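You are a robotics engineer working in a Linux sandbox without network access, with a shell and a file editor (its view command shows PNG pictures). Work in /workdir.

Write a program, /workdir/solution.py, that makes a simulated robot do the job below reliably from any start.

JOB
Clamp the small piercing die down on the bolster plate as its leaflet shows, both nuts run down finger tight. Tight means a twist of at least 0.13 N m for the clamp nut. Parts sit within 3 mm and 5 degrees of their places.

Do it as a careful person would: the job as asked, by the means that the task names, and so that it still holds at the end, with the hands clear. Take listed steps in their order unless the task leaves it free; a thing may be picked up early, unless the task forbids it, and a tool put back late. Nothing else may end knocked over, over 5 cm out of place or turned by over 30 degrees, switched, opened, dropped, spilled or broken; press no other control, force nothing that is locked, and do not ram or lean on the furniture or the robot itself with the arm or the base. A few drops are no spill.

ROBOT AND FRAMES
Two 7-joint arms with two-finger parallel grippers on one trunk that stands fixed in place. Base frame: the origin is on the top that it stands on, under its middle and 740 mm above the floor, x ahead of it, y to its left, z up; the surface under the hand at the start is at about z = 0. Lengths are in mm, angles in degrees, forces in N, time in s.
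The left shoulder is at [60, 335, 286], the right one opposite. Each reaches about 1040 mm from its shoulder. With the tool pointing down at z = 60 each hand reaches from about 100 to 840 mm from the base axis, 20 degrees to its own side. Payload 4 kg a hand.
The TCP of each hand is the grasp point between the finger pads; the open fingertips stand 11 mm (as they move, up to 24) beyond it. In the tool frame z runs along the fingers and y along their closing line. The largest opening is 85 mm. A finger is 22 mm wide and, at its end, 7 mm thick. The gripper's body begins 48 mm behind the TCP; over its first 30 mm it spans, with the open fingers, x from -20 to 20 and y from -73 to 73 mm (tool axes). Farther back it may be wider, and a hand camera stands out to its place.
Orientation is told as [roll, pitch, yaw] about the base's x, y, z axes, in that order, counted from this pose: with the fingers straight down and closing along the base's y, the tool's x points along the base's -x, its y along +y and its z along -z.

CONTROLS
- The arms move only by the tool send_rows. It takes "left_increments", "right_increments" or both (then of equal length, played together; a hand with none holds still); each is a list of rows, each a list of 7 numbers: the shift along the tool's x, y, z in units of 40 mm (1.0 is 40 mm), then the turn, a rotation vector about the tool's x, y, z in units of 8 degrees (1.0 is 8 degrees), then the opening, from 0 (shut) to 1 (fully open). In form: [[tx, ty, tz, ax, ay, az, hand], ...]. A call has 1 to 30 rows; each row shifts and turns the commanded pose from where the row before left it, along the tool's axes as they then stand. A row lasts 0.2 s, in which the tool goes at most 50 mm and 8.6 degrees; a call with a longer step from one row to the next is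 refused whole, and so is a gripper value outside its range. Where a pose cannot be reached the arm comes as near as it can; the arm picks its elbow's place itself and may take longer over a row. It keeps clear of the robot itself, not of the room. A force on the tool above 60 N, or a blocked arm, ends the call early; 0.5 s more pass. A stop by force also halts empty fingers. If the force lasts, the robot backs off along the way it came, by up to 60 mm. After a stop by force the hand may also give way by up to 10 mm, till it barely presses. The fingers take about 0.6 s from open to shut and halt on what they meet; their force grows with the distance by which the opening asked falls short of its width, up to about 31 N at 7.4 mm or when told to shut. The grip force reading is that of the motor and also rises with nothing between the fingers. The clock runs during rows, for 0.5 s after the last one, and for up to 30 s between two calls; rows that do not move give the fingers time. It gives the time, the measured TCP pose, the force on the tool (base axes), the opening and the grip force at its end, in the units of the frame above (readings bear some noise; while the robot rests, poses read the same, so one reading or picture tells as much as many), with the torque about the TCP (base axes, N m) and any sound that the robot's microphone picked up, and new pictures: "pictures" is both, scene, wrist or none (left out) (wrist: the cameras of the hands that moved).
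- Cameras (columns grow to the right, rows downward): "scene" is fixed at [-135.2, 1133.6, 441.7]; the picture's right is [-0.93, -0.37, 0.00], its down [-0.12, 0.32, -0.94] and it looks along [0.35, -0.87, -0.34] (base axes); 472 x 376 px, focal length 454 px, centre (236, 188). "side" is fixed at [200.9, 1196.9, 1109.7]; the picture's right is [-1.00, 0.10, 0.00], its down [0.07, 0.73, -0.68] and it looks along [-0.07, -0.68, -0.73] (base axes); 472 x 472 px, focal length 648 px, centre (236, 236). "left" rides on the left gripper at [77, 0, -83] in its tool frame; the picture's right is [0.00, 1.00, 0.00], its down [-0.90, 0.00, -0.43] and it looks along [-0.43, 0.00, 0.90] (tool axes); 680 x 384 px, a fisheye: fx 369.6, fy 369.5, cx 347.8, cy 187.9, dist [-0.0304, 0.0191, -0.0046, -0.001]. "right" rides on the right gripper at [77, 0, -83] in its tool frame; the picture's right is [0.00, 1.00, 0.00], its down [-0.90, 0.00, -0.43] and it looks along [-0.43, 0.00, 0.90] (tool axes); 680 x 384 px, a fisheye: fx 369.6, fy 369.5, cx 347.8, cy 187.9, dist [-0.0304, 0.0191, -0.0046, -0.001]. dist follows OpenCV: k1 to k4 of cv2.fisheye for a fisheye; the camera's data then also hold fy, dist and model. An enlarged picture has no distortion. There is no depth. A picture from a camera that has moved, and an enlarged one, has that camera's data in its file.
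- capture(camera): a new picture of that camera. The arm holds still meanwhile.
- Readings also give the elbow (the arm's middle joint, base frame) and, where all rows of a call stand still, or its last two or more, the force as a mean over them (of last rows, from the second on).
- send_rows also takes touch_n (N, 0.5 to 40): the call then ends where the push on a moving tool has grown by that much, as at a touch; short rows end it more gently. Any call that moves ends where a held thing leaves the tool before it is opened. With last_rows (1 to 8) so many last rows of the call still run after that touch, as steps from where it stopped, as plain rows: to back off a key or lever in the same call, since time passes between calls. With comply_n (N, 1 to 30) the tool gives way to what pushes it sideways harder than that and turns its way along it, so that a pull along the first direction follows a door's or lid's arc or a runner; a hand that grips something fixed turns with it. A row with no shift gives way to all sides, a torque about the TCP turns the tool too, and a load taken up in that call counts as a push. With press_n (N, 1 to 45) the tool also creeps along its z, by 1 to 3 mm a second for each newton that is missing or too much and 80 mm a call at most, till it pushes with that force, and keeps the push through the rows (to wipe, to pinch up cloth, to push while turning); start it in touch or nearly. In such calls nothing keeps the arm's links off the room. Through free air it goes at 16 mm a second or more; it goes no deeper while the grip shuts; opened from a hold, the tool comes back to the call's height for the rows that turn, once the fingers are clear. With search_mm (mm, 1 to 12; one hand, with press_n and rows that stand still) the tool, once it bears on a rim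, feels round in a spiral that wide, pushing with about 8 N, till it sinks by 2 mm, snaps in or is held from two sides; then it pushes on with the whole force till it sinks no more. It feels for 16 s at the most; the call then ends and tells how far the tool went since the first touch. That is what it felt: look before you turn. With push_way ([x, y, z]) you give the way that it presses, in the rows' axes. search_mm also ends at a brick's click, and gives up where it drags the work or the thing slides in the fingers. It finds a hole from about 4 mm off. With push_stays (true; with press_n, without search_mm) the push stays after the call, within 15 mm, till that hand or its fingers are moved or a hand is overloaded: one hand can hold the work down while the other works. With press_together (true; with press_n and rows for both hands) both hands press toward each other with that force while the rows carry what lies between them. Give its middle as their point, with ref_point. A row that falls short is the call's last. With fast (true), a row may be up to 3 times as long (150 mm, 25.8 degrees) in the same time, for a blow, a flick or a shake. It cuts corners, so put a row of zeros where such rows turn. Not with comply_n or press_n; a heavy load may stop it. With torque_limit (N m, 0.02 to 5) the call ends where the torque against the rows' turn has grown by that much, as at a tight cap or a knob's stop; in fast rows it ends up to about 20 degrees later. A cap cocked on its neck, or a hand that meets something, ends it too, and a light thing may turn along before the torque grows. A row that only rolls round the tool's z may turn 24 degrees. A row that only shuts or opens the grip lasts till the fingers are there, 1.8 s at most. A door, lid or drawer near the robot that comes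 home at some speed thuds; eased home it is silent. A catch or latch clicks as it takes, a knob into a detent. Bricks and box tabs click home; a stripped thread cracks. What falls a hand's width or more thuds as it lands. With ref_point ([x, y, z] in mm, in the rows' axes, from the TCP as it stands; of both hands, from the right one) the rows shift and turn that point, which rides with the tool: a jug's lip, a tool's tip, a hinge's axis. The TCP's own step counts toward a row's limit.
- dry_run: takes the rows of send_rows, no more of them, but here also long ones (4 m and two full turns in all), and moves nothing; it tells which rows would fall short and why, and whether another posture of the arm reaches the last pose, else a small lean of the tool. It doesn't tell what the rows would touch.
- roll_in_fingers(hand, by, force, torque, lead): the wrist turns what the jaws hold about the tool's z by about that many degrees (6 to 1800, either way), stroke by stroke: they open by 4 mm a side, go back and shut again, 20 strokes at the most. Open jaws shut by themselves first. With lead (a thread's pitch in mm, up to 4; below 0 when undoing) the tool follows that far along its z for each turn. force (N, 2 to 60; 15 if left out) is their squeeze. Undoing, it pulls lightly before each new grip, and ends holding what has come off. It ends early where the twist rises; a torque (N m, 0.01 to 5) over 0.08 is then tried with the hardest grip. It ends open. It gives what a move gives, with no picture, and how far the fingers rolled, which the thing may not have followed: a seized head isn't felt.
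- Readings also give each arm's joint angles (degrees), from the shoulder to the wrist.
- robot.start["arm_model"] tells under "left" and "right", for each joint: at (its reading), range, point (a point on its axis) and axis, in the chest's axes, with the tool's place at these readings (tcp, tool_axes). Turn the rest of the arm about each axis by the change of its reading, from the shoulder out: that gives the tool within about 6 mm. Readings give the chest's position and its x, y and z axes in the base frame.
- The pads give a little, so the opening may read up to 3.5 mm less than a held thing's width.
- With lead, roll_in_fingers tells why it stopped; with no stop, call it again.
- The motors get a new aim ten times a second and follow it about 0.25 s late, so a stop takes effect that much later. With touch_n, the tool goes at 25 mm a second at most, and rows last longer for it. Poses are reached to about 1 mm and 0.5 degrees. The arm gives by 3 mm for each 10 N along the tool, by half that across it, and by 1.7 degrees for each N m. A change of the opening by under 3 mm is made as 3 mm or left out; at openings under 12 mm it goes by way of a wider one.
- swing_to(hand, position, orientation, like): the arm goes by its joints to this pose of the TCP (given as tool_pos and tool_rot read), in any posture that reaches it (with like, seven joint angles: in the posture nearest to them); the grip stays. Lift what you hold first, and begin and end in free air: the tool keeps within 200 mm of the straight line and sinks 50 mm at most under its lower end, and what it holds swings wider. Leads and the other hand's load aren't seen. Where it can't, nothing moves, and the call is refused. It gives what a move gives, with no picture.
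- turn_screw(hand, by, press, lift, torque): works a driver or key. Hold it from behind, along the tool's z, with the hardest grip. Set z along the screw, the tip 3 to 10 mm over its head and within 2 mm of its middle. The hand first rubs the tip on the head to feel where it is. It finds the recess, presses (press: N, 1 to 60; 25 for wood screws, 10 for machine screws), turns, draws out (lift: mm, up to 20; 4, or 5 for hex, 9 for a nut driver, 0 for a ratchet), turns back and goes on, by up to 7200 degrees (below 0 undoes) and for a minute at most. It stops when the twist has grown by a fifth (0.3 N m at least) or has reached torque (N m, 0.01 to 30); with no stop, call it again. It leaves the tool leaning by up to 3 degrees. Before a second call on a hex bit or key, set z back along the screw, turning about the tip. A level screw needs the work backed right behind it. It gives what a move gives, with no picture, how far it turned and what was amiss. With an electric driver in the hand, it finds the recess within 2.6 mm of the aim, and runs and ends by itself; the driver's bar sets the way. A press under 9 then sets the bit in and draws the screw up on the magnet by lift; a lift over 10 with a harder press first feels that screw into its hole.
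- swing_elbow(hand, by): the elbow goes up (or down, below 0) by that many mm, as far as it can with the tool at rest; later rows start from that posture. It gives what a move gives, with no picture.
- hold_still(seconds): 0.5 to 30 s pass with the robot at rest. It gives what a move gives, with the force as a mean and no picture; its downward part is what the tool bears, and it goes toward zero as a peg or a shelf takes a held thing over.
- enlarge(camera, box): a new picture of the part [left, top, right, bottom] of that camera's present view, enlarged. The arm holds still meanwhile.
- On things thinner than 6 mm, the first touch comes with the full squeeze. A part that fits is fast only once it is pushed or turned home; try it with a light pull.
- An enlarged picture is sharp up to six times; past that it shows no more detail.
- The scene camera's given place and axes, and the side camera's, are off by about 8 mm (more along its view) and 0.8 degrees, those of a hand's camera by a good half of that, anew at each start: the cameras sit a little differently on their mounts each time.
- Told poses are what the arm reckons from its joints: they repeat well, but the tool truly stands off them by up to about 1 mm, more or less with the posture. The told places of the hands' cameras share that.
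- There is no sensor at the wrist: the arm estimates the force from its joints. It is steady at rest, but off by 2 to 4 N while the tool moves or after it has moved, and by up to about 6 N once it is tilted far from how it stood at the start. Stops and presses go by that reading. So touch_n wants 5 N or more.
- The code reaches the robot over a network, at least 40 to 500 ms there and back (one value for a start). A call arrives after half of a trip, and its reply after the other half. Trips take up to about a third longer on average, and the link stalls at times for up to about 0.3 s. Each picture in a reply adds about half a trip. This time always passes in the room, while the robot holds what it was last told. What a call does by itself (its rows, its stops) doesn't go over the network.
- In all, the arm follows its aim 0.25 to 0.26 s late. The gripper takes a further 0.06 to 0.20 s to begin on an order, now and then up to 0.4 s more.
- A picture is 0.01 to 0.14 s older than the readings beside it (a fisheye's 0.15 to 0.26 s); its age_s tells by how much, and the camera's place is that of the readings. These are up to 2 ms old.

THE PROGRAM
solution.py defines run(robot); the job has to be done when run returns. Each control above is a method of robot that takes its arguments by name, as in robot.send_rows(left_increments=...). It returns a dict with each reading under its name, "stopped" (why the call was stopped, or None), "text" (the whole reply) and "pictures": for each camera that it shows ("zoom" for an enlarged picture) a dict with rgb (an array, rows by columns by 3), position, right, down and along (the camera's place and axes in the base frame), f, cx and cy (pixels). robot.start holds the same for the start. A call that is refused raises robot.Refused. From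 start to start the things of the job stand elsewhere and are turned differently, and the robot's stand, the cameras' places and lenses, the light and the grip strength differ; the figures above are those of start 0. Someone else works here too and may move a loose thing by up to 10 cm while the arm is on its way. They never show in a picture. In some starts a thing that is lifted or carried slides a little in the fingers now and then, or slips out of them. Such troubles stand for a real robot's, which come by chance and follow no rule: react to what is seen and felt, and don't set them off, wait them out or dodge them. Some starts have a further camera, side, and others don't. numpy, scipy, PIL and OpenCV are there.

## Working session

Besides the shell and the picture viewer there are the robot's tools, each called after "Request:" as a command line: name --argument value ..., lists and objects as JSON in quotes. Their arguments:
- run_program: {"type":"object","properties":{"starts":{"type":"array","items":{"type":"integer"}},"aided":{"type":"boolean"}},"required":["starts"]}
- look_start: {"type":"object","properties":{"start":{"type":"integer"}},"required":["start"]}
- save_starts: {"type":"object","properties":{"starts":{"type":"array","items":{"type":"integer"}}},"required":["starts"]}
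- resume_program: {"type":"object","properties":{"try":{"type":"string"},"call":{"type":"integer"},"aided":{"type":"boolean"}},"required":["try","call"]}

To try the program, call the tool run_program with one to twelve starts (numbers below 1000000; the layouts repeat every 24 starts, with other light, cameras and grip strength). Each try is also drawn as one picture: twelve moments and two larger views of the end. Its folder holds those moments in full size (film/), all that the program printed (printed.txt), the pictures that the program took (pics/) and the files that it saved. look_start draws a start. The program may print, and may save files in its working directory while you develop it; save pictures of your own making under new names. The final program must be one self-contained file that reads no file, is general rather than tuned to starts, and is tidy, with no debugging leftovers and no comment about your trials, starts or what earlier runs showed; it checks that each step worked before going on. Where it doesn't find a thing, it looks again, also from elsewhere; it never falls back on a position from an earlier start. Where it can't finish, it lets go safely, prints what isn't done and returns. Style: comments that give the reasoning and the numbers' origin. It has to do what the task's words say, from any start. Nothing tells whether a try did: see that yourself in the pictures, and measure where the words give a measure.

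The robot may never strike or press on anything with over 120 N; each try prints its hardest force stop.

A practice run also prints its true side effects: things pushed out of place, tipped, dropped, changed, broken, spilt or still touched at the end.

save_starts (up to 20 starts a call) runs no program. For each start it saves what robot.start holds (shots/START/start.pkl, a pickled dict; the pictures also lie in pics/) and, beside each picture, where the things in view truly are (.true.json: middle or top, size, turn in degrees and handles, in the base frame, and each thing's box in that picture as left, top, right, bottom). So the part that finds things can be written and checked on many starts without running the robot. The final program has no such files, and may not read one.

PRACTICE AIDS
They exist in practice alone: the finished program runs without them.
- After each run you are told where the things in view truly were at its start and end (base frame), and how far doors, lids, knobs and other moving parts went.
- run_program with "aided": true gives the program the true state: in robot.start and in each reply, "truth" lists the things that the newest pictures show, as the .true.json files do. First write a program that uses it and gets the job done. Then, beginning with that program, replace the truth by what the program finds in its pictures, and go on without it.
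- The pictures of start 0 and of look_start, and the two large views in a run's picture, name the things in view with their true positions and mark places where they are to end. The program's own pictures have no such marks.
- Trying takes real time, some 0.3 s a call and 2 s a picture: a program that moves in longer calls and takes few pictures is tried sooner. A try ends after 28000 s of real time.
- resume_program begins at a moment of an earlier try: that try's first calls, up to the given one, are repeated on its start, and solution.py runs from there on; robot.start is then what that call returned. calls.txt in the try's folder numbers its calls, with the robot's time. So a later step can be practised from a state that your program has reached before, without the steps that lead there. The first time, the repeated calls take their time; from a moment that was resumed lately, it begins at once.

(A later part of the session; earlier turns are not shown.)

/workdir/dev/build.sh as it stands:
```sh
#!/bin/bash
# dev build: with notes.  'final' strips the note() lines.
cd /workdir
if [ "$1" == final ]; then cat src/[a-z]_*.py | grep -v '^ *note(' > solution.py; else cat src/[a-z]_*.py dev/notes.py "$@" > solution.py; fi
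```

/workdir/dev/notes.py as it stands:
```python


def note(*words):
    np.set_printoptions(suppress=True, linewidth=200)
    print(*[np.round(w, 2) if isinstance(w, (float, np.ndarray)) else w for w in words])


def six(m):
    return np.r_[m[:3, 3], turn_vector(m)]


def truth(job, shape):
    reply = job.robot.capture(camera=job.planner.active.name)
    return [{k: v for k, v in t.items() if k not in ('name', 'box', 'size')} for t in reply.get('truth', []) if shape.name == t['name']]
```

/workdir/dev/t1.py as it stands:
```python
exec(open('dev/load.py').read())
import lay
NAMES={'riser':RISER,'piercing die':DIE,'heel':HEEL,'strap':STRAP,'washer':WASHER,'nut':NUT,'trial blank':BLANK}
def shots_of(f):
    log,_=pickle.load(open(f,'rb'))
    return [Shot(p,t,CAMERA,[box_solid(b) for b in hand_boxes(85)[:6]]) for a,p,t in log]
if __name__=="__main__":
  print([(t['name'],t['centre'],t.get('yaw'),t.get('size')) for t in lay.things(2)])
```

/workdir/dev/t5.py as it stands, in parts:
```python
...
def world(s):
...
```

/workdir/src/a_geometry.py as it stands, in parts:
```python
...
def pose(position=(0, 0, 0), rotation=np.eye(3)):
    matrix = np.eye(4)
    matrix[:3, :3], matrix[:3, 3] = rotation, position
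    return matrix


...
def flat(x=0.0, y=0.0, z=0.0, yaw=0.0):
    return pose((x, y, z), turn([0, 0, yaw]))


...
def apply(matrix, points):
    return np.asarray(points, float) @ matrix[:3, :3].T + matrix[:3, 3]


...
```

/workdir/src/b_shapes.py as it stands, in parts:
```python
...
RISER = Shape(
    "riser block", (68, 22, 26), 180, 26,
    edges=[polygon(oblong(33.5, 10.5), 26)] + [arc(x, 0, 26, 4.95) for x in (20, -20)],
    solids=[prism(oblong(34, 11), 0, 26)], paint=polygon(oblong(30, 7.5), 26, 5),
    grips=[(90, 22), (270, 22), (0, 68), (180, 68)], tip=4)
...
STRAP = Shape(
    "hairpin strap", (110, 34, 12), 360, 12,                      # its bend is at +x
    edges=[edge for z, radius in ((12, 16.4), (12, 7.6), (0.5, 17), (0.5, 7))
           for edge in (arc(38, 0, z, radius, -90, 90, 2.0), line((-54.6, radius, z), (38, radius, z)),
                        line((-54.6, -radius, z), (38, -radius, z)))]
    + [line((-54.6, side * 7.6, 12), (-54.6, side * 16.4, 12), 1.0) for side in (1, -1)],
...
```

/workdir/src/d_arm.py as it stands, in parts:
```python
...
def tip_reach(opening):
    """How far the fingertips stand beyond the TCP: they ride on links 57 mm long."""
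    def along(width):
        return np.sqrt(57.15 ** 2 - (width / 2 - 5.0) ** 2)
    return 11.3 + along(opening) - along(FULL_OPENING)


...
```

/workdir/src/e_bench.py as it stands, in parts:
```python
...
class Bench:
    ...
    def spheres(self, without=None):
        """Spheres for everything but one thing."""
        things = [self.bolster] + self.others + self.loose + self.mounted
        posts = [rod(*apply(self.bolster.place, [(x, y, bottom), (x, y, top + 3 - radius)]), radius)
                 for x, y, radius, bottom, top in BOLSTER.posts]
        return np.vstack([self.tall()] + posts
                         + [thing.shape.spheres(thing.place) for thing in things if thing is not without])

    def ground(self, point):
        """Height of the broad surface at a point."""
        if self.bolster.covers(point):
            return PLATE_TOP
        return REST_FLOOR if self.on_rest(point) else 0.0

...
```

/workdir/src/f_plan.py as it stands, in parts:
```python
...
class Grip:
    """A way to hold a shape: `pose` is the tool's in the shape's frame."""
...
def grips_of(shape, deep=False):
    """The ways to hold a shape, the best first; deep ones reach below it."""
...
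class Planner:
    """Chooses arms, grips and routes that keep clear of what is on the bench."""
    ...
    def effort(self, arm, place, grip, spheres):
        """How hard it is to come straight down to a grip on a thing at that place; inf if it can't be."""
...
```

```bash
cd /workdir && cat src/f_plan.py dev/t5.py lay.py
```

```text
# ---------------------------------------------------------------- planning

OVER_ALL = 305.0                       # TCP height at which the fingertips clear the leaflet
PARK = {"left": tool_pose((150, 670, OVER_ALL), -105), "right": tool_pose((290, -540, OVER_ALL), -150)}
CARRY = STUD_TOP + 22                  # nothing in the hand travels lower than this
APPROACH = 30.0                        # the last stretch to a thing is made along the fingers, by feel
PLAY = 10.0                            # the fingers open this much wider than what they take


class Grip:
    """A way to hold a shape: `pose` is the tool's in the shape's frame."""

    def __init__(self, shape, direction, width, lean=0, along=0.0, tip=None):
        # The tool leans about its closing line, so the pads stay flat on the thing.  Its axis goes
        # through the middle of what the pads cover; the fingers' lowest corner is at the height `tip`.
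        tip = shape.tip if tip is None else tip
        rotation = turn([0, 0, direction - 90]) @ turn([0, lean, 0]) @ DOWN
        middle = (max(tip, 0) + shape.height) / 2
        self.depth = (middle - tip - 11 * abs(rotation[2, 0])) / abs(rotation[2, 2])
        # A nut taken askew turns till its flats lie on the pads.
        self.askew = wrap(direction - 30, 60) if shape is NUT else 0
        self.width = shape.size[1] if self.askew else width
        self.pose = pose((along, 0, middle) + (self.depth - tip_reach(self.width)) * rotation[:, 2], rotation)
        self.opening, self.lean = width + PLAY, lean
        self.drop = 1.5 - tip if tip < 0 else 0.0       # fingers that reach below it let it go this high
        # Things slide in the fingers by several mm, so a grip on less than 10 mm is a poor one.
        self.cost = abs(lean) / 10 + abs(self.askew) / 8 + abs(along) / 5 + max(0, 10 - shape.height + tip)


def grips_of(shape, deep=False):
    """The ways to hold a shape, the best first; deep ones reach below it."""
    # Long things can also be taken off their middle, where there is no room for better.
    reach = 0.3 * shape.size[0] if shape in (RISER, STRAP) else 0
    grips = [Grip(shape, direction, width, lean, along, tip) for direction, width in shape.grips
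             for lean in (0, 10, -10, 20, -20, 26, -26, 35, -35)
             for along in (np.linspace(-reach, reach, 5) if reach and direction % 180 else [0])
             for tip in [shape.tip] + deep * [REST_FLOOR + 2 - REST.height]]
    return sorted((grip for grip in grips if grip.depth >= 0), key=lambda grip: grip.cost)


def alike(shape, place):
    """The poses that are as good as this one."""
    period = 30 if shape is NUT else shape.period or 30
    return [place @ flat(yaw=yaw) for yaw in range(0, 360, period)]


def hand_gap(tool, boxes, spheres):
    """Least distance from boxes in the tool frame to spheres."""
    near = spheres[norm(spheres[:, :3] - apply(tool, (0, 0, -130)), axis=1) - spheres[:, 3] < 230]
    return box_gap(boxes, np.c_[apply(inv(tool), near[:, :3]), near[:, 3]])


class Planner:
    """Chooses arms, grips and routes that keep clear of what is on the bench."""

    def __init__(self, bench, arms):
        self.bench, self.arms = bench, arms
        self.active = None               # the arm that is not parked
        self.failed = []                 # (arm, tool pose) that were tried in vain

    def parked_other(self, arm):
        other = next(other for other in self.arms if other is not arm)
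        elbow, wrist, _ = other.posture(PARK[other.name])
        return np.vstack([rod(other.shoulder, elbow, LINK_RADIUS), rod(elbow, wrist, LINK_RADIUS),
                          rod(wrist, PARK[other.name][:3, 3], 60)])

    @staticmethod
    def room(arm, tool, boxes, spheres):
        """(Room round hand and forearm, strain) at a pose; no room if it is out of reach."""
        posture = arm.posture(tool)
        if posture is None:
            return -np.inf, 0.0
        elbow, wrist, strain = posture
        high = spheres[spheres[:, 2] + spheres[:, 3] > 200]
        links = min(rod_gap(elbow, wrist, high), rod_gap(wrist, wrist + 140 * tool[:3, 2], high))
        return min(hand_gap(tool, boxes, spheres), links - LINK_RADIUS), strain

    def effort(self, arm, place, grip, spheres):
        """How hard it is to come straight down to a grip on a thing at that place; inf if it can't be."""
        tool, boxes = place @ grip.pose, hand_boxes(grip.opening)
        if any(arm is tried and norm(tool[:3, 3] - there[:3, 3]) < 10 and norm(turn_vector(inv(tool) @ there)) < 5
               for tried, there in self.failed):
            return np.inf
        tips = apply(tool, [(11 * a, (grip.width / 2 + 4) * b, tip_reach(grip.width)) for a, b in SIGNS])
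        if any(tip[2] < self.bench.ground(tip) + 0.3 for tip in tips):
            return np.inf
        spheres = spheres[spheres[:, 2] + spheres[:, 3] > tips[:, 2].min() - 0.3]
        worst = 0.0
        for there in [tool, tool @ flat(z=-APPROACH)] + [raised(tool, z) for z in (30, 60, CARRY - place[2, 3])]:
            gap, strain = self.room(arm, there, boxes, spheres)
            if gap < 1.0:
                return np.inf
            worst = max(worst, strain + max(0, 8 - gap) / 2)
        return worst

    def transfer(self, thing, targets, upright=False):
        """The easiest (cost, arm, grip, target) that takes a thing to one of the targets."""
        best, spheres = (np.inf, None, None, None), self.bench.spheres(without=thing)
        on_rib = self.bench.on_rest(thing.place[:3, 3]) and abs(thing.place[2, 3] - REST.height) < 1
        for arm in sorted(self.arms, key=lambda arm: arm is not self.active):
            around = np.vstack([spheres, self.parked_other(arm)])
            for grip in grips_of(thing.shape, deep=on_rib and thing.shape is WASHER):
                cost = grip.cost + 0.5 * (arm is not self.active)
                if cost >= best[0] or (upright and grip.lean):
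                    continue
                cost += self.effort(arm, thing.place, grip, around)
                for target in targets:
                    if cost < best[0]:
                        total = cost + self.effort(arm, raised(target, grip.drop), grip, around)
                        best = (total, arm, grip, target) if total < best[0] else best
        return best

    def free_spots(self, thing):
        """Places in the open middle of the bench to set a thing down, the roomiest first."""
        spheres = self.bench.spheres(without=thing)
        spheres = spheres[spheres[:, 2] - spheres[:, 3] < CARRY]
        grid = [np.array([x, y, 0.0]) for x in range(180, 560, 20) for y in range(-100, 620, 20)]
        room = [(norm(spheres[:, :2] - point[:2], axis=1) - spheres[:, 3]).min() for point in grid]
        spots = []
        for index in np.argsort(room)[::-1]:
            spot = pose(grid[index])
            if room[index] > thing.shape.radius + 15 and not self.bench.taken(spot) \
                    and all(apart(spot, other) > 80 for other in spots):
                spots.append(spot)
        return spots

    def by_way_of_bench(self, thing, targets, upright):
        """Where no one grip serves both ends: a transfer to a free spot from which one does."""
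        start, best = thing.place, (np.inf, None, None, None)
        for spot in self.free_spots(thing)[:6]:
            for stop in (spot @ flat(yaw=yaw) for yaw in range(0, 360, 45)):
                thing.place = stop
                onward = self.transfer(thing, targets, upright)[0]
                thing.place = start
                if onward < best[0]:
                    cost, *rest = self.transfer(thing, [stop])
                    best = (cost + onward, *rest) if cost + onward < best[0] else best
            if best[1]:
                break
        return best

    def route(self, arm, goal):
        """Poses from where the arm is to a goal; both are at the carrying height or above."""
        boxes = hand_boxes(arm.width if arm.load else max(arm.width, arm.opening))
        if arm.load:
            shape, held = arm.load
            corners = apply(held, list(itertools.product(*shape.box[0].T)))
            boxes = np.vstack([boxes, [[corners.min(axis=0), corners.max(axis=0)]]])
        spheres = np.vstack([self.bench.tall(), self.parked_other(arm)])
        start = arm.aim
        # A wide berth on the way, or what the ends allow.
        gaps = [self.room(arm, end, boxes, spheres)[0] for end in (start, goal)]
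        least = min([25.0] + [gap - 2 for gap in gaps if gap > -np.inf])
        if gaps[1] < 0:
            raise Trouble(f"no room for the {arm.name} hand where it should go")
        halfway = (arm.wound_yaw(start) + arm.wound_yaw(goal)) / 2
        side = np.sign(arm.shoulder[1])
        for via in (None, (330, 260 * side), (330, 100), (330, 520 * side), (230, 100 * side)):
            for height in (0, 190, 240, OVER_ALL, OVER_ALL + 45):
                first, last = (raised(end, max(0, height - end[2, 3])) for end in (start, goal))
                middle = [tool_pose((*via, max(first[2, 3], last[2, 3])), halfway)] if via else []
                corners = [start, first] + middle + [last, goal]
                path = [step for a, b in zip(corners, corners[1:]) if not np.allclose(a, b)
                        for step in arm.steps(a, b)]
                if all(self.room(arm, step, boxes, spheres)[0] >= least for step in path[1:]):
                    return path + [goal]
        raise Trouble(f"no clear way for the {arm.name} arm")


exec(open('dev/t1.py').read().split('if __name__')[0])
class Rob: pass
SEATS_=[(RISER,flat(36,0,24,90)),(RISER,flat(-36,0,24,90)),(DIE,flat(0,0,50)),(HEEL,flat(140,0,24)),(HEEL,flat(-140,0,24)),(STRAP,flat(102,0,62)),(STRAP,flat(-102,0,62,180)),(WASHER,flat(82,0,74)),(WASHER,flat(-82,0,74)),(NUT,flat(82,0,80)),(NUT,flat(-82,0,80))]
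def world(s):
    rob=Rob(); rob.start=pickle.load(open(f'shots/{s}/start.pkl','rb')); arms=[Arm(rob,n) for n in ('left','right')]
    T=lay.things(s); b=Bench()
    for t in T:
        for n,sh in NAMES.items():
            if n in t['name'] and 'rest' not in t['name'] and sh is not BLANK:
                b.loose.append(Thing(sh,flat(*t['centre'][:2],12 if sh is WASHER else 0,t['yaw']-(90 if sh is RISER else 30 if sh is NUT else 0))))
        if t['name']=='clamping leaflet': b.leaflet=flat(*t['centre'][:2],0,t['yaw']+90)@flat(-96.5)
    bl=[t['centre'] for t in T if t['name']=='blank stand']
    if bl: c=(bl[0][0],bl[0][1]+475)
    else:
        def room(c):
            P=np.vstack([t.shape.spheres(t.place)[:,:2] for t in b.loose]); return (abs(P-c)-(60,170)).max(axis=1).min()
        c=max([(346,220),(296,170),(346,170),(296,220)],key=room)
    b.bolster=Thing(BOLSTER,flat(*c,0,90)); b.others=[Thing(BLANK,flat(c[0]-15,c[1]-475,0,90))]
    w=[t.place[:3,3] for t in b.loose if t.shape is WASHER]
    if len(w)==2: d=w[1]-w[0]; b.others.append(Thing(REST,flat(*np.mean(w,0)[:2],0,np.degrees(np.arctan2(d[1],d[0])))))
    return arms,b
def over(tool,place): return raised(tool,max(90,CARRY-place[2,3]) if place[2,3]<20 else CARRY-place[2,3])
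if __name__=="__main__":
  for s in map(int,sys.argv[1:]):
    arms,b=world(s); P=Planner(b,arms); out=[]; t0=time.time()
    for a in arms: a.aim=PARK[a.name]
    def go(a,g,w):
        a.reply=dict(a.reply); a.reply[a.name+'_width']=w; a.opening=w
        try: n=len(P.route(a,g))
        except Trouble as e: out.append(f'NOROUTE {a.aim[:3,3].round()}->{g[:3,3].round()}')
        a.aim=g
    for shape,seat in SEATS_:
        tg=alike(shape,b.bolster.place@seat)
        cand=[t for t in b.loose if t.shape is shape]
        if not cand: out.append('missing'); continue
        plans=[(P.transfer(t,tg,shape is NUT),t) for t in cand]; (cost,arm,grip,target),thing=min(plans,key=lambda p:p[0][0])
        for k in range(2):
            stage=arm is None
            if stage:
                cost,arm,grip,target=P.by_way_of_bench(thing,tg,shape is NUT)
                if arm is None: out.append(f'FAIL {shape.name} {thing.place[:2,3]}'); break
            if P.active is not arm and P.active: go(P.active,PARK[P.active.name],60)
            P.active=arm
            go(arm,over(thing.place@grip.pose,thing.place),grip.opening); arm.load=(shape,inv(grip.pose)); go(arm,over(target@grip.pose,target),grip.width); arm.load=None
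            out.append(f"{shape.name.split()[-1][:3] if 'block' not in shape.name else shape.name[:3]}{arm.name[0].upper()}"+(f"/{grip.lean}" if grip.lean else '')+(f"a{grip.askew:.0f}" if grip.askew else '')+(f"({cost:.1f})" if cost>1.2 else '')+('D' if grip.drop else '')+(' STAGE' if stage else ''))
            thing.place=target
            if not stage: break
            cost,arm,grip,target=P.transfer(thing,tg,shape is NUT)
        b.loose.remove(thing); b.mounted.append(thing)
    print(s,' '.join(out),f'{time.time()-t0:.0f}s',flush=True)
import json,glob,pickle
def things(s):
    th={}
    for f in glob.glob(f'shots/{s}/pics/*.true.json'):
        for t in json.load(open(f))['things']:
            th[(t['name'],tuple(t['centre']))]=t
    return [th[k] for k in sorted(th)]
if __name__=="__main__":
  names={}
  for s in range(24):
    d=pickle.load(open(f'shots/{s}/start.pkl','rb'))
    print(s, d['left_tool_pos'], d['right_tool_pos'], {k:(v['position'].round().tolist()) for k,v in d['pictures'].items() if k in ('scene','side')})
    out=[]
    for t in things(s):
        names.setdefault(t['name'],set()).add(tuple(t.get('size',[str(t)])))
        if t['name'] in ('blank stand','trial blank','side gauge','die insert'): continue
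        out.append(f"{t['name'].split()[-1][:4] if 'block' not in t['name'] else t['name'][:4]} {int(t['centre'][0])},{int(t['centre'][1])} {t.get('yaw')}")
    print('    ','; '.join(out))
  print(names)
```

```bash
cd /workdir && cat src/g_job.py
```

```text
# ---------------------------------------------------------------- the job

# Hand places (x, y, yaw) from which every spot of the bench is seen from two sides.
SURVEY = {"left": [(420, 520, -130), (190, 560, -120), (280, 240, -190)],
          "right": [(230, -30, -150), (420, -70, -170), (340, 170, -110)]}
# The leaflet's steps: each part with its seat on the bolster and the top of the posts that it goes
# over.  A strap has its bend over the middle of the heel block and its open end on the die's shoe.
STEPS = ([(RISER, flat(side * DOWEL_X, 0, PLATE_TOP, 90), DOWEL_TOP) for side in (1, -1)]
         + [(DIE, flat(0, 0, RISER_TOP), DOWEL_TOP)]
         + [(HEEL, flat(side * RING_X, 0, PLATE_TOP), PLATE_TOP) for side in (1, -1)]
         + [(STRAP, flat(yaw=yaw) @ flat(RING_X - 38, 0, SHOE_TOP), STUD_TOP) for yaw in (0, 180)]
         + [(WASHER, flat(side * STUD_X, 0, STRAP_TOP), STUD_TOP) for side in (1, -1)]
         + [(NUT, flat(side * STUD_X, 0, WASHER_TOP), STUD_TOP) for side in (1, -1)])
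HOVER = 14.0                           # a part is checked this far above what it will meet
PILOT = 10.0                           # a nut drops this far over the stud's plain end
TWIST = 0.28                           # N m: twice what is asked, since the wrist only estimates it
SEEN, PLAINLY_SEEN = 0.5, 0.7          # share of its outline that a part shows when it is there
OFF_SEAT, OFF_ANGLE = 2.2, 3.5         # of the 3 mm and 5 degrees allowed, leaving room for error


class Job:
    def __init__(self, robot):
        self.robot = robot
        self.arms = [Arm(robot, "left"), Arm(robot, "right")]
        self.bench = Bench()
        self.planner = Planner(self.bench, self.arms)
        self.plate = {}                  # the bolster's pose as each arm reckons it
        self.thing = None                # the part that is being worked on

    # ------------------------------------------------------------ getting about

    def travel(self, arm, goal):
        """Go to a pose at the carrying height or above, with the other arm parked."""
        active = self.planner.active
        if active not in (None, arm):
            self.travel(active, PARK[active.name])
        self.planner.active = arm
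        stopped = arm.play(self.planner.route(arm, goal))
        note('  at', arm.name, arm.reading('elbow').round(), arm.reading('joint angles').round())
        if stopped:
            raise Trouble(f"the {arm.name} arm stopped on its way: {stopped}")

    def try_travel(self, arm, goal):
        """The same for a pose that is not needed; whether there was a way."""
        try:
            self.planner.route(arm, goal)
        except Trouble:
            return False
        self.travel(arm, goal)
        return True

    def rise(self, arm):
        """Straight up, till hand and load are at the carrying height."""
        lowest = apply(arm.aim, (0, 0, tip_reach(arm.width)))[2] - 11 * abs(arm.aim[2, 0])
        if arm.load:
            lowest = min(lowest, (arm.aim @ arm.load[1])[2, 3])
        stopped = lowest < CARRY - 1 and arm.move(raised(arm.aim, CARRY - lowest), stride=18.0)
        if stopped:
            raise Trouble(f"the {arm.name} arm stopped as it rose: {stopped}")

    def let_go(self, arm):
        arm.set_opening(arm.width + PLAY)
        arm.load = None
        self.rise(arm)

    # ------------------------------------------------------------ finding things

    def survey(self, arm, turned=0):
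        arm.opening = FULL_OPENING
        return [arm.look() for x, y, yaw in SURVEY[arm.name]
                if self.try_travel(arm, tool_pose((x, y, OVER_ALL), yaw + turned))]

    def measure_camera(self, arm):
        """Four views of the bolster, a quarter turn apart and from two heights."""
        plate = self.bench.bolster.place
        span = plate[:2, 3] - arm.shoulder[:2]
        outward = np.degrees(np.arctan2(span[1], span[0])) - 180
        for side in (1, -1):
            shots = []
            for along, height, yaw in ((-40, 240, -135), (40, 150, -45), (-40, 150, 45), (40, 240, 135)):
                self.travel(arm, tool_pose(apply(plate, (side * along, 0, height)), outward + side * yaw))
                shots.append(arm.look(apply(plate, (side * along / 2, 0, 40)), 130))
            mount, plate, share = calibrate(shots, plate)
            note('calibrate', arm.name, six(inv(CAMERA) @ mount), six(plate), share)
            if share > 0.65:
                arm.mount = mount
                self.plate[arm] = self.bench.bolster.place = plate
                return
        raise Trouble(f"the {arm.name} camera's views of the bolster do not agree")

    def get_bearings(self):
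        """Find the bolster, measure both cameras against it, and map the bench."""
        bench, shots = self.bench, []
        for arm in self.arms:
            arm.move(raised(arm.aim, OVER_ALL - arm.aim[2, 3]))
        self.arms[1].move(PARK["right"])
        for arm in self.arms:
            own = self.survey(arm)
            for turned in (50, -50, None):
                found = [] if bench.bolster else sightings(own, BOLSTER)
                if found and found[0][0] > 0.6:
                    bench.bolster = Thing(BOLSTER, found[0][1])
                if bench.bolster:
                    break
                if turned is None:
                    raise Trouble("the bolster plate is not to be seen")
                own += self.survey(arm, turned)
            shots += own
            bench.leaflet = find_leaflet(shots)[1]
            self.measure_camera(arm)
            for shot in own:
                shot.mount = arm.mount
        bench.leaflet = find_leaflet(shots)[1]
        bench.others = [Thing(BLANK, place) for _, place in sightings(shots, BLANK)
                        if not bench.bolster.covers(place[:3, 3], 60) and not bench.taken(place)][:1]
        note('leaflet', bench.leaflet[:2, 3], float(yaw_of(bench.leaflet)), [thing.place[:2, 3] for thing in bench.others])
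        bench.take_stock(shots, 1.35)
        self.restock()

    def restock(self):
        """Look round, from ever new sides and with ever less doubt, till no part is missing."""
        shots = []
        for turned, least in ((0, 1.35), (50, 1.2), (-50, 0.9)):
            for arm in sorted(self.arms, key=lambda arm: arm is not self.planner.active):
                if self.bench.missing():
                    shots = shots[-3:] + self.survey(arm, turned)
                    self.bench.take_stock(shots, least)
        if self.bench.missing():
            raise Trouble(f"a {self.bench.missing()[0].name} is nowhere to be seen")

    def close_look(self, arm, thing, margin):
        shot = arm.look(apply(thing.place, thing.shape.middle), thing.shape.radius + margin)
        shot.screens += self.bench.screens(without=thing)
        return shot

    def spot(self, arm, thing):
        """Look closely for a thing where it was last seen; whether it is there."""
        shape, place = thing.shape, thing.place
        shots = [self.close_look(arm, thing, 30)]
        finds = search(shots[0], shape, place[:2, 3] - 24, place[:2, 3] + 24, WIDE_SEARCH[shape][0] / 2, place[2, 3], 2)
        fits = [best_fit(shots, shape, find) for score, find in finds
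                if score > 0.4 and right_colour(shots[0], shape, find)]
        note('spot', shape.name, [round(find[0], 2) for find in finds], [round(fit[1], 2) for fit in fits])
        if not fits:
            return False
        place, share = max(fits, key=lambda fit: fit[1])
        if share < PLAINLY_SEEN:
            # It may lie higher, lower or aslant.  A second view from another side settles that.
            pivot = flat(*place[:2, 3])
            for yaw in (70, -70, 35, -35):
                if self.try_travel(arm, pivot @ flat(z=20, yaw=yaw) @ inv(pivot) @ arm.aim):
                    shots.append(self.close_look(arm, thing, 30))
                    break
            ray = place[:3, 3] - shots[0].camera[:3, 3]
            fits = [best_fit(shots, shape, pose(ray * z / ray[2]) @ place, ANYHOW, (6, 4, 3, 2, 1.2, 0.8))
                    for z in (0, 6, -6, 12, -12)]
            place, share = max(fits, key=lambda fit: fit[1])
            note(' two views', share, six(place))
            for floor in (self.bench.ground(place[:3, 3]), REST.height):
                if tilt_of(place) < 3 and abs(place[2, 3] - floor) < 2.5:
                    place = refine(shots, shape, flat(*place[:2, 3], floor, yaw_of(place)), ON_TABLE)[0]
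        if share > SEEN:
            thing.seen_at(place)
            thing.checked = True
        return share > SEEN

    def lose(self, thing):
        self.bench.loose.remove(thing)
        if not thing.checked:
            self.bench.mirages.append(thing)

    # ------------------------------------------------------------ handling

    def pick(self, arm, thing, grip):
        """Take a thing that the hand stands over, and lift it."""
        shape, goal = thing.shape, thing.place @ grip.pose
        near = goal @ flat(z=-max(APPROACH, shape.height - shape.tip + 10))
        path = arm.steps(arm.aim, near, 20.0) + [near]
        if not arm.can_follow(path + [goal]):
            self.planner.failed.append((arm, goal))
            raise Trouble(f"the {arm.name} arm cannot get at the {shape.name} that way")
        stopped = arm.play(path)
        if not stopped:
            arm.home_in(near)
            stopped = arm.lower(goal)
        note(' down', stopped, six(inv(goal) @ arm.tool), arm.reading('force'))
        if stopped and arm.tool[2, 3] > goal[2, 3] + 1.5:
            self.planner.failed.append((arm, goal))
            raise Trouble(f"the fingers met something on their way to the {shape.name}")
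        arm.home_in(goal)
        arm.set_opening(0)
        note(' grip', arm.width, grip.width, six(inv(goal) @ arm.tool), arm.reading('force'))
        if not grip.width - 4.5 < arm.width < grip.width + 1.5:
            raise Trouble(f"the fingers shut to {arm.width:.0f} mm at the {shape.name}")
        # The pads have set it straight.  It has not left its place yet, so its height is
        # known, and one picture shows how it sits in the hand.
        guess = arm.tool @ inv(grip.pose) @ flat(yaw=grip.askew)
        guess[2, 3] = thing.place[2, 3]
        shot = arm.look(apply(guess, shape.middle), shape.radius + 6)
        place, share = refine([shot], shape, guess, (1.5, 1.5, 0.3, 0.01, 0.01, 1.0 if shape.period else 0.01))
        note(' held', share, six(inv(guess) @ place))
        if share < SEEN:
            raise Trouble(f"the {shape.name} does not sit in the fingers as it should")
        arm.load = (shape, inv(arm.tool) @ place)
        self.rise(arm)

    def check_hold(self, arm):
        """See whether the load has slid in the fingers."""
        shape, held = arm.load
        shot = arm.look(apply(arm.tool @ held, shape.middle), shape.radius + 14)
        fits = []
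        for slide in (0, 3, 6, 9, 12):
            # Between flat pads it can shift along the tool's x and z and turn about its y.
            slid = inv(shot.tool) @ raised(shot.tool @ held, -slide)
            pivot = pose(apply(slid, shape.middle))
            x, share = align([shot], shape,
                             lambda x, shot: (shot.tool @ pivot @ nudge(x) @ inv(pivot) @ slid, shot.camera),
                             (1.0, 0.3, 2, 0.3, 2, 0.3), (2.5, 1.8, 1.2, 0.8))
            fits.append((share - 0.05 * (slide > 0), pivot @ nudge(x) @ inv(pivot) @ slid))
        share, seen = max(fits, key=lambda fit: fit[0])
        change = inv(held) @ seen
        note(' in hand', [round(fit[0], 2) for fit in fits], six(change), arm.width)
        if share > SEEN and (norm(change[:3, 3]) > 1.5 or norm(turn_vector(change)) > 2):
            arm.load = (shape, seen)

    def put(self, arm, target, posts, short=0.0):
        """Bring the load over posts of that height and down to `short` above the target."""
        shape = arm.load[0]

        def tool_for(height, aside=(0, 0)):
            return flat(*aside, height - target[2, 3]) @ target @ inv(arm.load[1])

        def foot():
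            return (arm.tool @ arm.load[1])[2, 3]

        def move(goal, **options):
            stopped = arm.move(goal, **options)
            if arm.width < 0.4 * shape.size[1]:
                raise Trouble(f"the {shape.name} has slipped out")
            return stopped

        end = target[2, 3] + short
        self.travel(arm, tool_for(CARRY))
        # The holes' chamfers take up about 2 mm; should the part catch, its place is tried round about.
        for aside in ((0, 0), (0, 0), (1.6, 0), (-1.6, 0), (0, 1.6), (0, -1.6)):
            move(tool_for(posts + HOVER), stride=15.0)
            self.check_hold(arm)
            arm.home_in(tool_for(posts + HOVER, aside))
            stopped = move(tool_for(end - (0 if shape is WASHER and short else 3), aside), stride=5.0, touch_n=TOUCH)
            note(' put', bool(stopped), foot() - end, six(inv(target) @ arm.tool @ arm.load[1]), arm.reading('force'))
            if foot() > end + 2:
                self.check_hold(arm)
            if end + 2 < foot() < posts - 5:
                # On the posts, but binding: firmer, and giving way to them.
                move(tool_for(end - 2, aside), stride=3.0, touch_n=2.5 * TOUCH, comply_n=4.0)
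                note(' pushed', foot() - end, arm.reading('force'))
            if foot() < end + 2:
                arm.move(arm.tool)       # take the push off
                return
            if posts <= end:
                break
        raise Trouble(f"the {shape.name} stops {foot() - end:.0f} mm above its place")

    def set_aside(self, arm, thing, grip):
        """Set the load down at a free spot."""
        self.rise(arm)
        spheres = np.vstack([self.bench.spheres(without=thing), self.planner.parked_other(arm)])
        for spot in self.planner.free_spots(thing):
            for target in (spot @ flat(yaw=yaw) for yaw in range(0, 360, 45)):
                if self.planner.effort(arm, raised(target, grip.drop), grip, spheres) < 3:
                    thing.place = target @ flat(yaw=grip.askew)
                    return self.put(arm, thing.place, grip.drop, grip.drop)

    def off_seat(self, arm, thing):
        """What a picture shows to be amiss with a part that should be at its place, or None."""
        shot = self.close_look(arm, thing, 15)
        place, share = refine([shot], thing.shape, thing.place, ON_TABLE)
        angle = abs(yaw_of(inv(thing.place) @ place)) if thing.shape.period else 0
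        note(' check', thing.shape.name, share, six(inv(thing.place) @ place))
        if share < SEEN:
            return f"the {thing.shape.name} is not seen at its place"
        if apart(place, thing.place) > OFF_SEAT or angle > OFF_ANGLE:
            return f"the {thing.shape.name} is {apart(place, thing.place):.1f} mm and {angle:.0f} degrees off"
        return None

    # ------------------------------------------------------------ nuts

    def see_nut(self, arm, seat):
        """The pose of a nut that is somewhere on its stud."""
        shot = arm.look(apply(seat, (0, 0, 16)), 28)
        shot.screens += self.bench.screens()
        fits = [refine([shot], NUT, seat @ flat(0, 0, z, yaw), (0.4, 0.4, 2, 0.01, 0.01, 8), (2.5, 1.8, 1.2, 0.8))
                for z in range(0, 16, 3) for yaw in (0, 20, 40)]
        place, share = max(fits, key=lambda fit: fit[1])
        note(' nut', share, six(inv(seat) @ place))
        if share < SEEN:
            raise Trouble("the clamp nut is not seen on its stud")
        return flat(*seat[:2, 3], max(place[2, 3], seat[2, 3]), yaw_of(place))

    def roll(self, arm, by):
        """Turn the nut (clockwise from above if positive); whether the twist asked was reached."""
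        arm.take(self.robot.roll_in_fingers(hand=arm.name, by=by, lead=float(np.sign(by) * PITCH), torque=TWIST))
        arm.opening, arm.load = arm.width, None
        note(' roll', by, arm.reply.get('fingers rolled'), arm.reply['stopped'], arm.tool[:3, 3], arm.width, arm.reading('force'))
        return "rose to the torque" in (arm.reply["stopped"] or "")

    def run_down(self, arm, seat):
        """Turn a nut that is held on the end of its stud till it is tight on the washer."""
        tight = self.roll(arm, 360)      # the first turn, while it is still held square
        for _ in range(10):
            nut = self.see_nut(arm, seat)
            gap = nut[2, 3] - seat[2, 3]
            if tight and gap > 2.5:
                # Stiff before it is down: it is crossed on the thread, so back off and start anew.
                self.roll(arm, -360)
                arm.set_opening(NUT.size[1] + PLAY)
                tight = False
                continue
            # The fingers go on the stud's axis, square to the flats and clear of the washer.
            grips = [nut @ Grip(NUT, direction, NUT.size[1], tip=4.5).pose for direction in range(30, 390, 60)]
            goal = min(grips, key=lambda goal: norm(turn_vector(inv(arm.aim) @ goal)))
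            arm.lower(goal)
            arm.home_in(goal)
            # A nut that was tight and does not budge at a second try is done.
            was_tight, tight = tight, self.roll(arm, int(min(1800, 360 * gap / PITCH + 360)))
            if was_tight and tight:
                return
        raise Trouble("the clamp nut does not run down")

    # ------------------------------------------------------------ one step of the leaflet

    def choose(self, shape, seat):
        """The part, arm, grip and target of the next move, and whether that target is the seat."""
        targets = alike(shape, self.bench.bolster.place @ seat)
        things = [thing for thing in self.bench.loose if thing.shape is shape]
        # One that lies on the bolster is in the way, so it goes first.
        things = [thing for thing in things if self.bench.bolster.covers(thing.place[:3, 3])] or things
        for planner in (self.planner.transfer, self.planner.by_way_of_bench):
            plans = [(*planner(thing, targets, shape is NUT), thing) for thing in things]
            cost, arm, grip, target, thing = min(plans, key=lambda plan: plan[0])
            if arm:
                note('PLAN', shape.name, arm.name, planner.__name__, cost, grip.lean, grip.askew, grip.drop, thing.place[:3, 3])
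                return thing, arm, grip, target, planner == self.planner.transfer
        raise Trouble(f"neither arm can get at the {shape.name}")

    def move_part(self, shape, seat, posts):
        """Take a part to its seat, or else to a spot where it can be gripped better; whether it is seated."""
        seen = None
        for _ in range(5):
            thing, arm, grip, target, direct = self.choose(shape, seat)
            self.thing, arm.opening = thing, grip.opening
            self.travel(arm, raised(thing.place, CARRY - thing.place[2, 3]) @ grip.pose)
            if seen == (arm, thing):
                break
            if not self.spot(arm, thing):
                self.lose(thing)
                raise Trouble(f"the {shape.name} is not where it was")
            seen = arm, thing
        self.pick(arm, thing, grip)
        target = target @ flat(yaw=grip.askew)
        if direct:
            target = self.plate[arm] @ inv(self.bench.bolster.place) @ target
        short = STUD_TOP - PILOT - target[2, 3] if direct and shape is NUT else grip.drop
        try:
            self.put(arm, target, posts if direct else short, short)
        except Trouble:
            if arm.width > grip.width - 4.5:
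                self.set_aside(arm, thing, grip)
            raise
        thing.place = target
        if direct and shape is NUT:
            self.run_down(arm, target)
        self.let_go(arm)
        amiss = direct and shape is not NUT and self.off_seat(arm, thing)
        if amiss:
            raise Trouble(amiss)
        if direct:
            self.bench.loose.remove(thing)
            self.bench.mounted.append(thing)
        return direct

    def free_hand(self):
        """Leave whatever the working hand holds where it is, gently, and lift the hand clear."""
        arm = self.planner.active
        if arm is None:
            return
        if arm.load and arm.width > 0.4 * arm.load[0].size[1] and arm.opening == 0:
            arm.lower(raised(arm.aim, -(arm.aim @ arm.load[1])[2, 3] - 3))
        self.let_go(arm)

    def mount(self, shape, seat, posts):
        for _ in range(10):
            try:
                self.restock()
                if self.move_part(shape, seat, posts):
                    return
            except Trouble as trouble:
                print(f"Trying again: {trouble}.")
                note(self.planner.active.tool[:3, 3], truth(self, shape))
                self.free_hand()
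                thing, arm = self.thing, self.planner.active
                if thing in self.bench.loose and (apart(arm.aim, thing.place) > 90 or not self.spot(arm, thing)):
                    self.lose(thing)
        raise Trouble(f"the {shape.name} could not be mounted")


def run(robot):
    job, done = Job(robot), 0
    try:
        job.get_bearings()
        for step in STEPS:
            job.mount(*step)
            done += 1
        print("The die is clamped: all parts are at their places and both nuts are tight.")
    except (Trouble, robot.Refused) as trouble:
        print(f"Not done: {trouble}. Still to be mounted: {', '.join(step[0].name for step in STEPS[done:])}.")
        job.free_hand()
```

```bash
cd /workdir && cat dev/load.py; cat dev/t1.py | head -30; python3 lay.py | sed -n 29,30p; ls runs | tail -20
```

```text
import pickle,glob,json,time,sys
sys.path.insert(0,"/workdir")
for f in sorted(glob.glob('/workdir/src/[a-z]_*.py')): exec(compile(open(f).read(),f,'exec'))
np.set_printoptions(precision=2,suppress=True,linewidth=200)
def overlay(shot,shape,place,im=None,col=(0,255,0),r=1):
    if im is None: im=shot.rgb.astype(np.uint8).copy()
    e=shape.outline(apply(inv(place),shot.camera[:3,3])); P=apply(place,e[:,:3]); P=P[~hidden(P,shot.camera[:3,3],shot.screens,.6)]
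    for u,v in shot.pixels(apply(inv(shot.camera),P)):
        if abs(u)<3000 and abs(v)<3000: cv2.circle(im,(int(round(u)),int(round(v))),r,col,-1)
    return im
def saved_shot(path,mount=CAMERA,width=85):
    j=json.load(open(path.replace('.png','.json'))); j['rgb']=cv2.imread(path)[...,::-1]
    R=Rotation.from_matrix(np.array([j['right'],j['down'],j['along']]).T@CAMERA[:3,:3].T).as_matrix()
    return Shot(j,pose(np.array(j['position'])-R@CAMERA[:3,3],R),mount,[box_solid(b) for b in hand_boxes(width)[:6]])
def crop(shot,im,point,r,size=500):
    c=shot.pixels(apply(inv(shot.camera),point)); h=r/shot.grain(point); k=size/(2*h)
    return cv2.warpAffine(im,np.array([[k,0,size/2-k*c[0]],[0,k,size/2-k*c[1]]]),(size,size),flags=cv2.INTER_CUBIC)
exec(open("/workdir/dev/notes.py").read())
exec(open('dev/load.py').read())
import lay
NAMES={'riser':RISER,'piercing die':DIE,'heel':HEEL,'strap':STRAP,'washer':WASHER,'nut':NUT,'trial blank':BLANK}
def shots_of(f):
    log,_=pickle.load(open(f,'rb'))
    return [Shot(p,t,CAMERA,[box_solid(b) for b in hand_boxes(85)[:6]]) for a,p,t in log]
if __name__=="__main__":
  print([(t['name'],t['centre'],t.get('yaw'),t.get('size')) for t in lay.things(2)])
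14 [371.7, 539.7, 369.4] [374.2, 37.5, 341.5] {'scene': [554.0, -590.0, 582.0], 'side': [-421.0, -403.0, 721.0]}
     nut 145,69 -87.0; nut 178,-23 -5.0; wash 282,-117 -61.0; wash 308,-164 -61.0; leaf 550,192 -91.0; stra 374,-167 93.0; stra 381,-18 -1.0; heel 160,342 17.0; heel 262,445 -104.0; rock 685,450 None; die 72,200 138.0; rise 267,601 127.0; rise 286,352 89.0; rest 295,-140 -61.0
009_start0
010_start2
011_start1
011_start14
011_start17
011_start19
011_start23
011_start7
012_start27
012_start28
012_start29
012_start36
013_start3
014_start3
015_start3
016_start3
017_start3
018_start3
019_start3
020_start3
```

Request:
look_start --start 14

```text
time_s: 0.0
left_tool_pos: [371.7, 539.7, 369.4]
left_tool_rot: [-0.1, 0.2, 0.1]
left_force: [0.0, 0.0, 0.0]
left_ft_torque: [0.0, 0.0, 0.0]
left_width: 85.2
left_gripper_force: 0.1
left_joint angles: [-11.3, 8.7, 27.5, 86.3, -3.9, 86.2, -141.4]
left_elbow: [124.0, 349.0, 701.3]
right_tool_pos: [374.2, 37.5, 341.5]
right_tool_rot: [0.0, 0.0, 0.0]
right_force: [0.0, 0.0, 0.0]
right_ft_torque: [0.0, 0.0, 0.0]
right_width: 85.2
right_gripper_force: 0.0
right_joint angles: [52.6, 23.7, 5.3, 70.0, -2.1, 86.4, 132.4]
right_elbow: [166.9, -199.0, 671.0]
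chest position: [0.1, -0.1, 285.8]
chest axes: [[1.0, 0.0, 0.0], [0.0, 1.0, 0.0], [0.0, 0.0, 1.0]]
pictures: runs/021_start14/pics/000_scene.png, runs/021_start14/pics/000_right.png, runs/021_start14/pics/000_left.png, runs/021_start14/pics/000_side.png
```

View /workdir/runs/021_start14/pics/000_side.png

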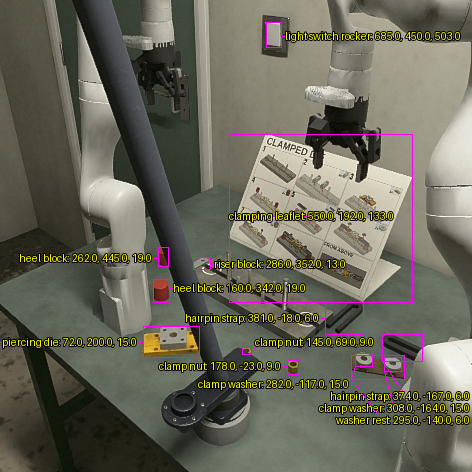

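```bash
cd /workdir && cat > dev/t9.py <<'E'
exec(open('dev/t5.py').read().split('if __name__=="__main__":\n  for s')[0])
arms,b=world(14); print(b.bolster.place[:3,3], [ (t.shape.name,t.place[:3,3]) for t in b.others])
P=Planner(b,arms)
th=[t for t in b.loose if t.shape is RISER and abs(t.place[1,3]-352)<3][0]
sp=b.spheres(without=th)
for a in arms:
  for g in grips_of(RISER)[:40]:
    e=P.effort(a,th.place,g,sp)
    print(a.name,g.lean,round(g.width),e, b.ground(apply(th.place@g.pose,(0,0,0))))
E
python3 dev/t9.py | head -30
```

```text
[296. 170.   0.] [('trial blank', array([ 281., -305.,    0.])), ('washer rest', array([ 295. , -140.5,    0. ]))]
left 0 22 inf 0.0
left 0 22 inf 0.0
left 0 68 inf 0.0
left 0 68 inf 0.0
left 10 22 inf 0.0
left -10 22 inf 0.0
left 10 22 inf 0.0
left -10 22 inf 0.0
left 10 68 inf 0.0
left -10 68 inf 0.0
left 10 68 inf 0.0
left -10 68 inf 0.0
left 20 22 inf 0.0
left -20 22 inf 0.0
left 20 22 inf 0.0
left -20 22 inf 0.0
left 20 68 inf 0.0
left -20 68 inf 0.0
left 20 68 inf 0.0
left -20 68 inf 0.0
left 0 22 inf 0.0
left 0 22 inf 0.0
left 0 22 inf 0.0
left 0 22 inf 0.0
left 26 22 inf 0.0
left -26 22 inf 0.0
left 26 22 inf 0.0
left -26 22 inf 0.0
left 26 68 inf 0.0
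```

```bash
cd /workdir && python3 - <<'E'
import re
p='src/f_plan.py'; s=open(p).read()
s=s.replace("""        self.pose = pose((along, 0, middle) + (self.depth - tip_reach(self.width)) * rotation[:, 2], rotation)
""","""        centre = apply(flat(yaw=direction - 90), (along, 0, middle))
        self.pose = pose(centre + (self.depth - tip_reach(self.width)) * rotation[:, 2], rotation)
""")
s=s.replace("""    reach = 0.3 * shape.size[0] if shape in (RISER, STRAP) else 0
    grips = [Grip(shape, direction, width, lean, along, tip) for direction, width in shape.grips
             for lean in (0, 10, -10, 20, -20, 26, -26, 35, -35)
             for along in (np.linspace(-reach, reach, 5) if reach and direction % 180 else [0])
""","""    shares = (0, 0.15, -0.15, 0.3, -0.3) if shape in (RISER, STRAP) else (0,)
    grips = [Grip(shape, direction, width, lean, share * shape.size[0 if direction % 180 else 1], tip)
             for direction, width in shape.grips for share in shares
             for lean in (0, 10, -10, 20, -20, 26, -26, 35, -35)
""")
open(p,'w').write(s)
E
python3 dev/t5.py 14 1 2; dev/build.sh; python3 -c "import solution"
```

```text
14 risL/-10(1.5) risR/10(4.0) dieR heeL/-10(1.5) heeR/-10(1.7) strR strR wasR(1.9)D wasR/-10D nutR nutR 3s
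1 risL risL/-35(6.3) dieL/-10 heeL heeR strR strR wasR(1.6)D wasRD nutR nutL(1.7) 3s
2 risR risR/20(7.6) dieL/-10(1.5) heeL/-10 heeR strR strL/-10(1.7) wasL(2.0)D wasLD nutR nutRa20(2.6) 4s
```

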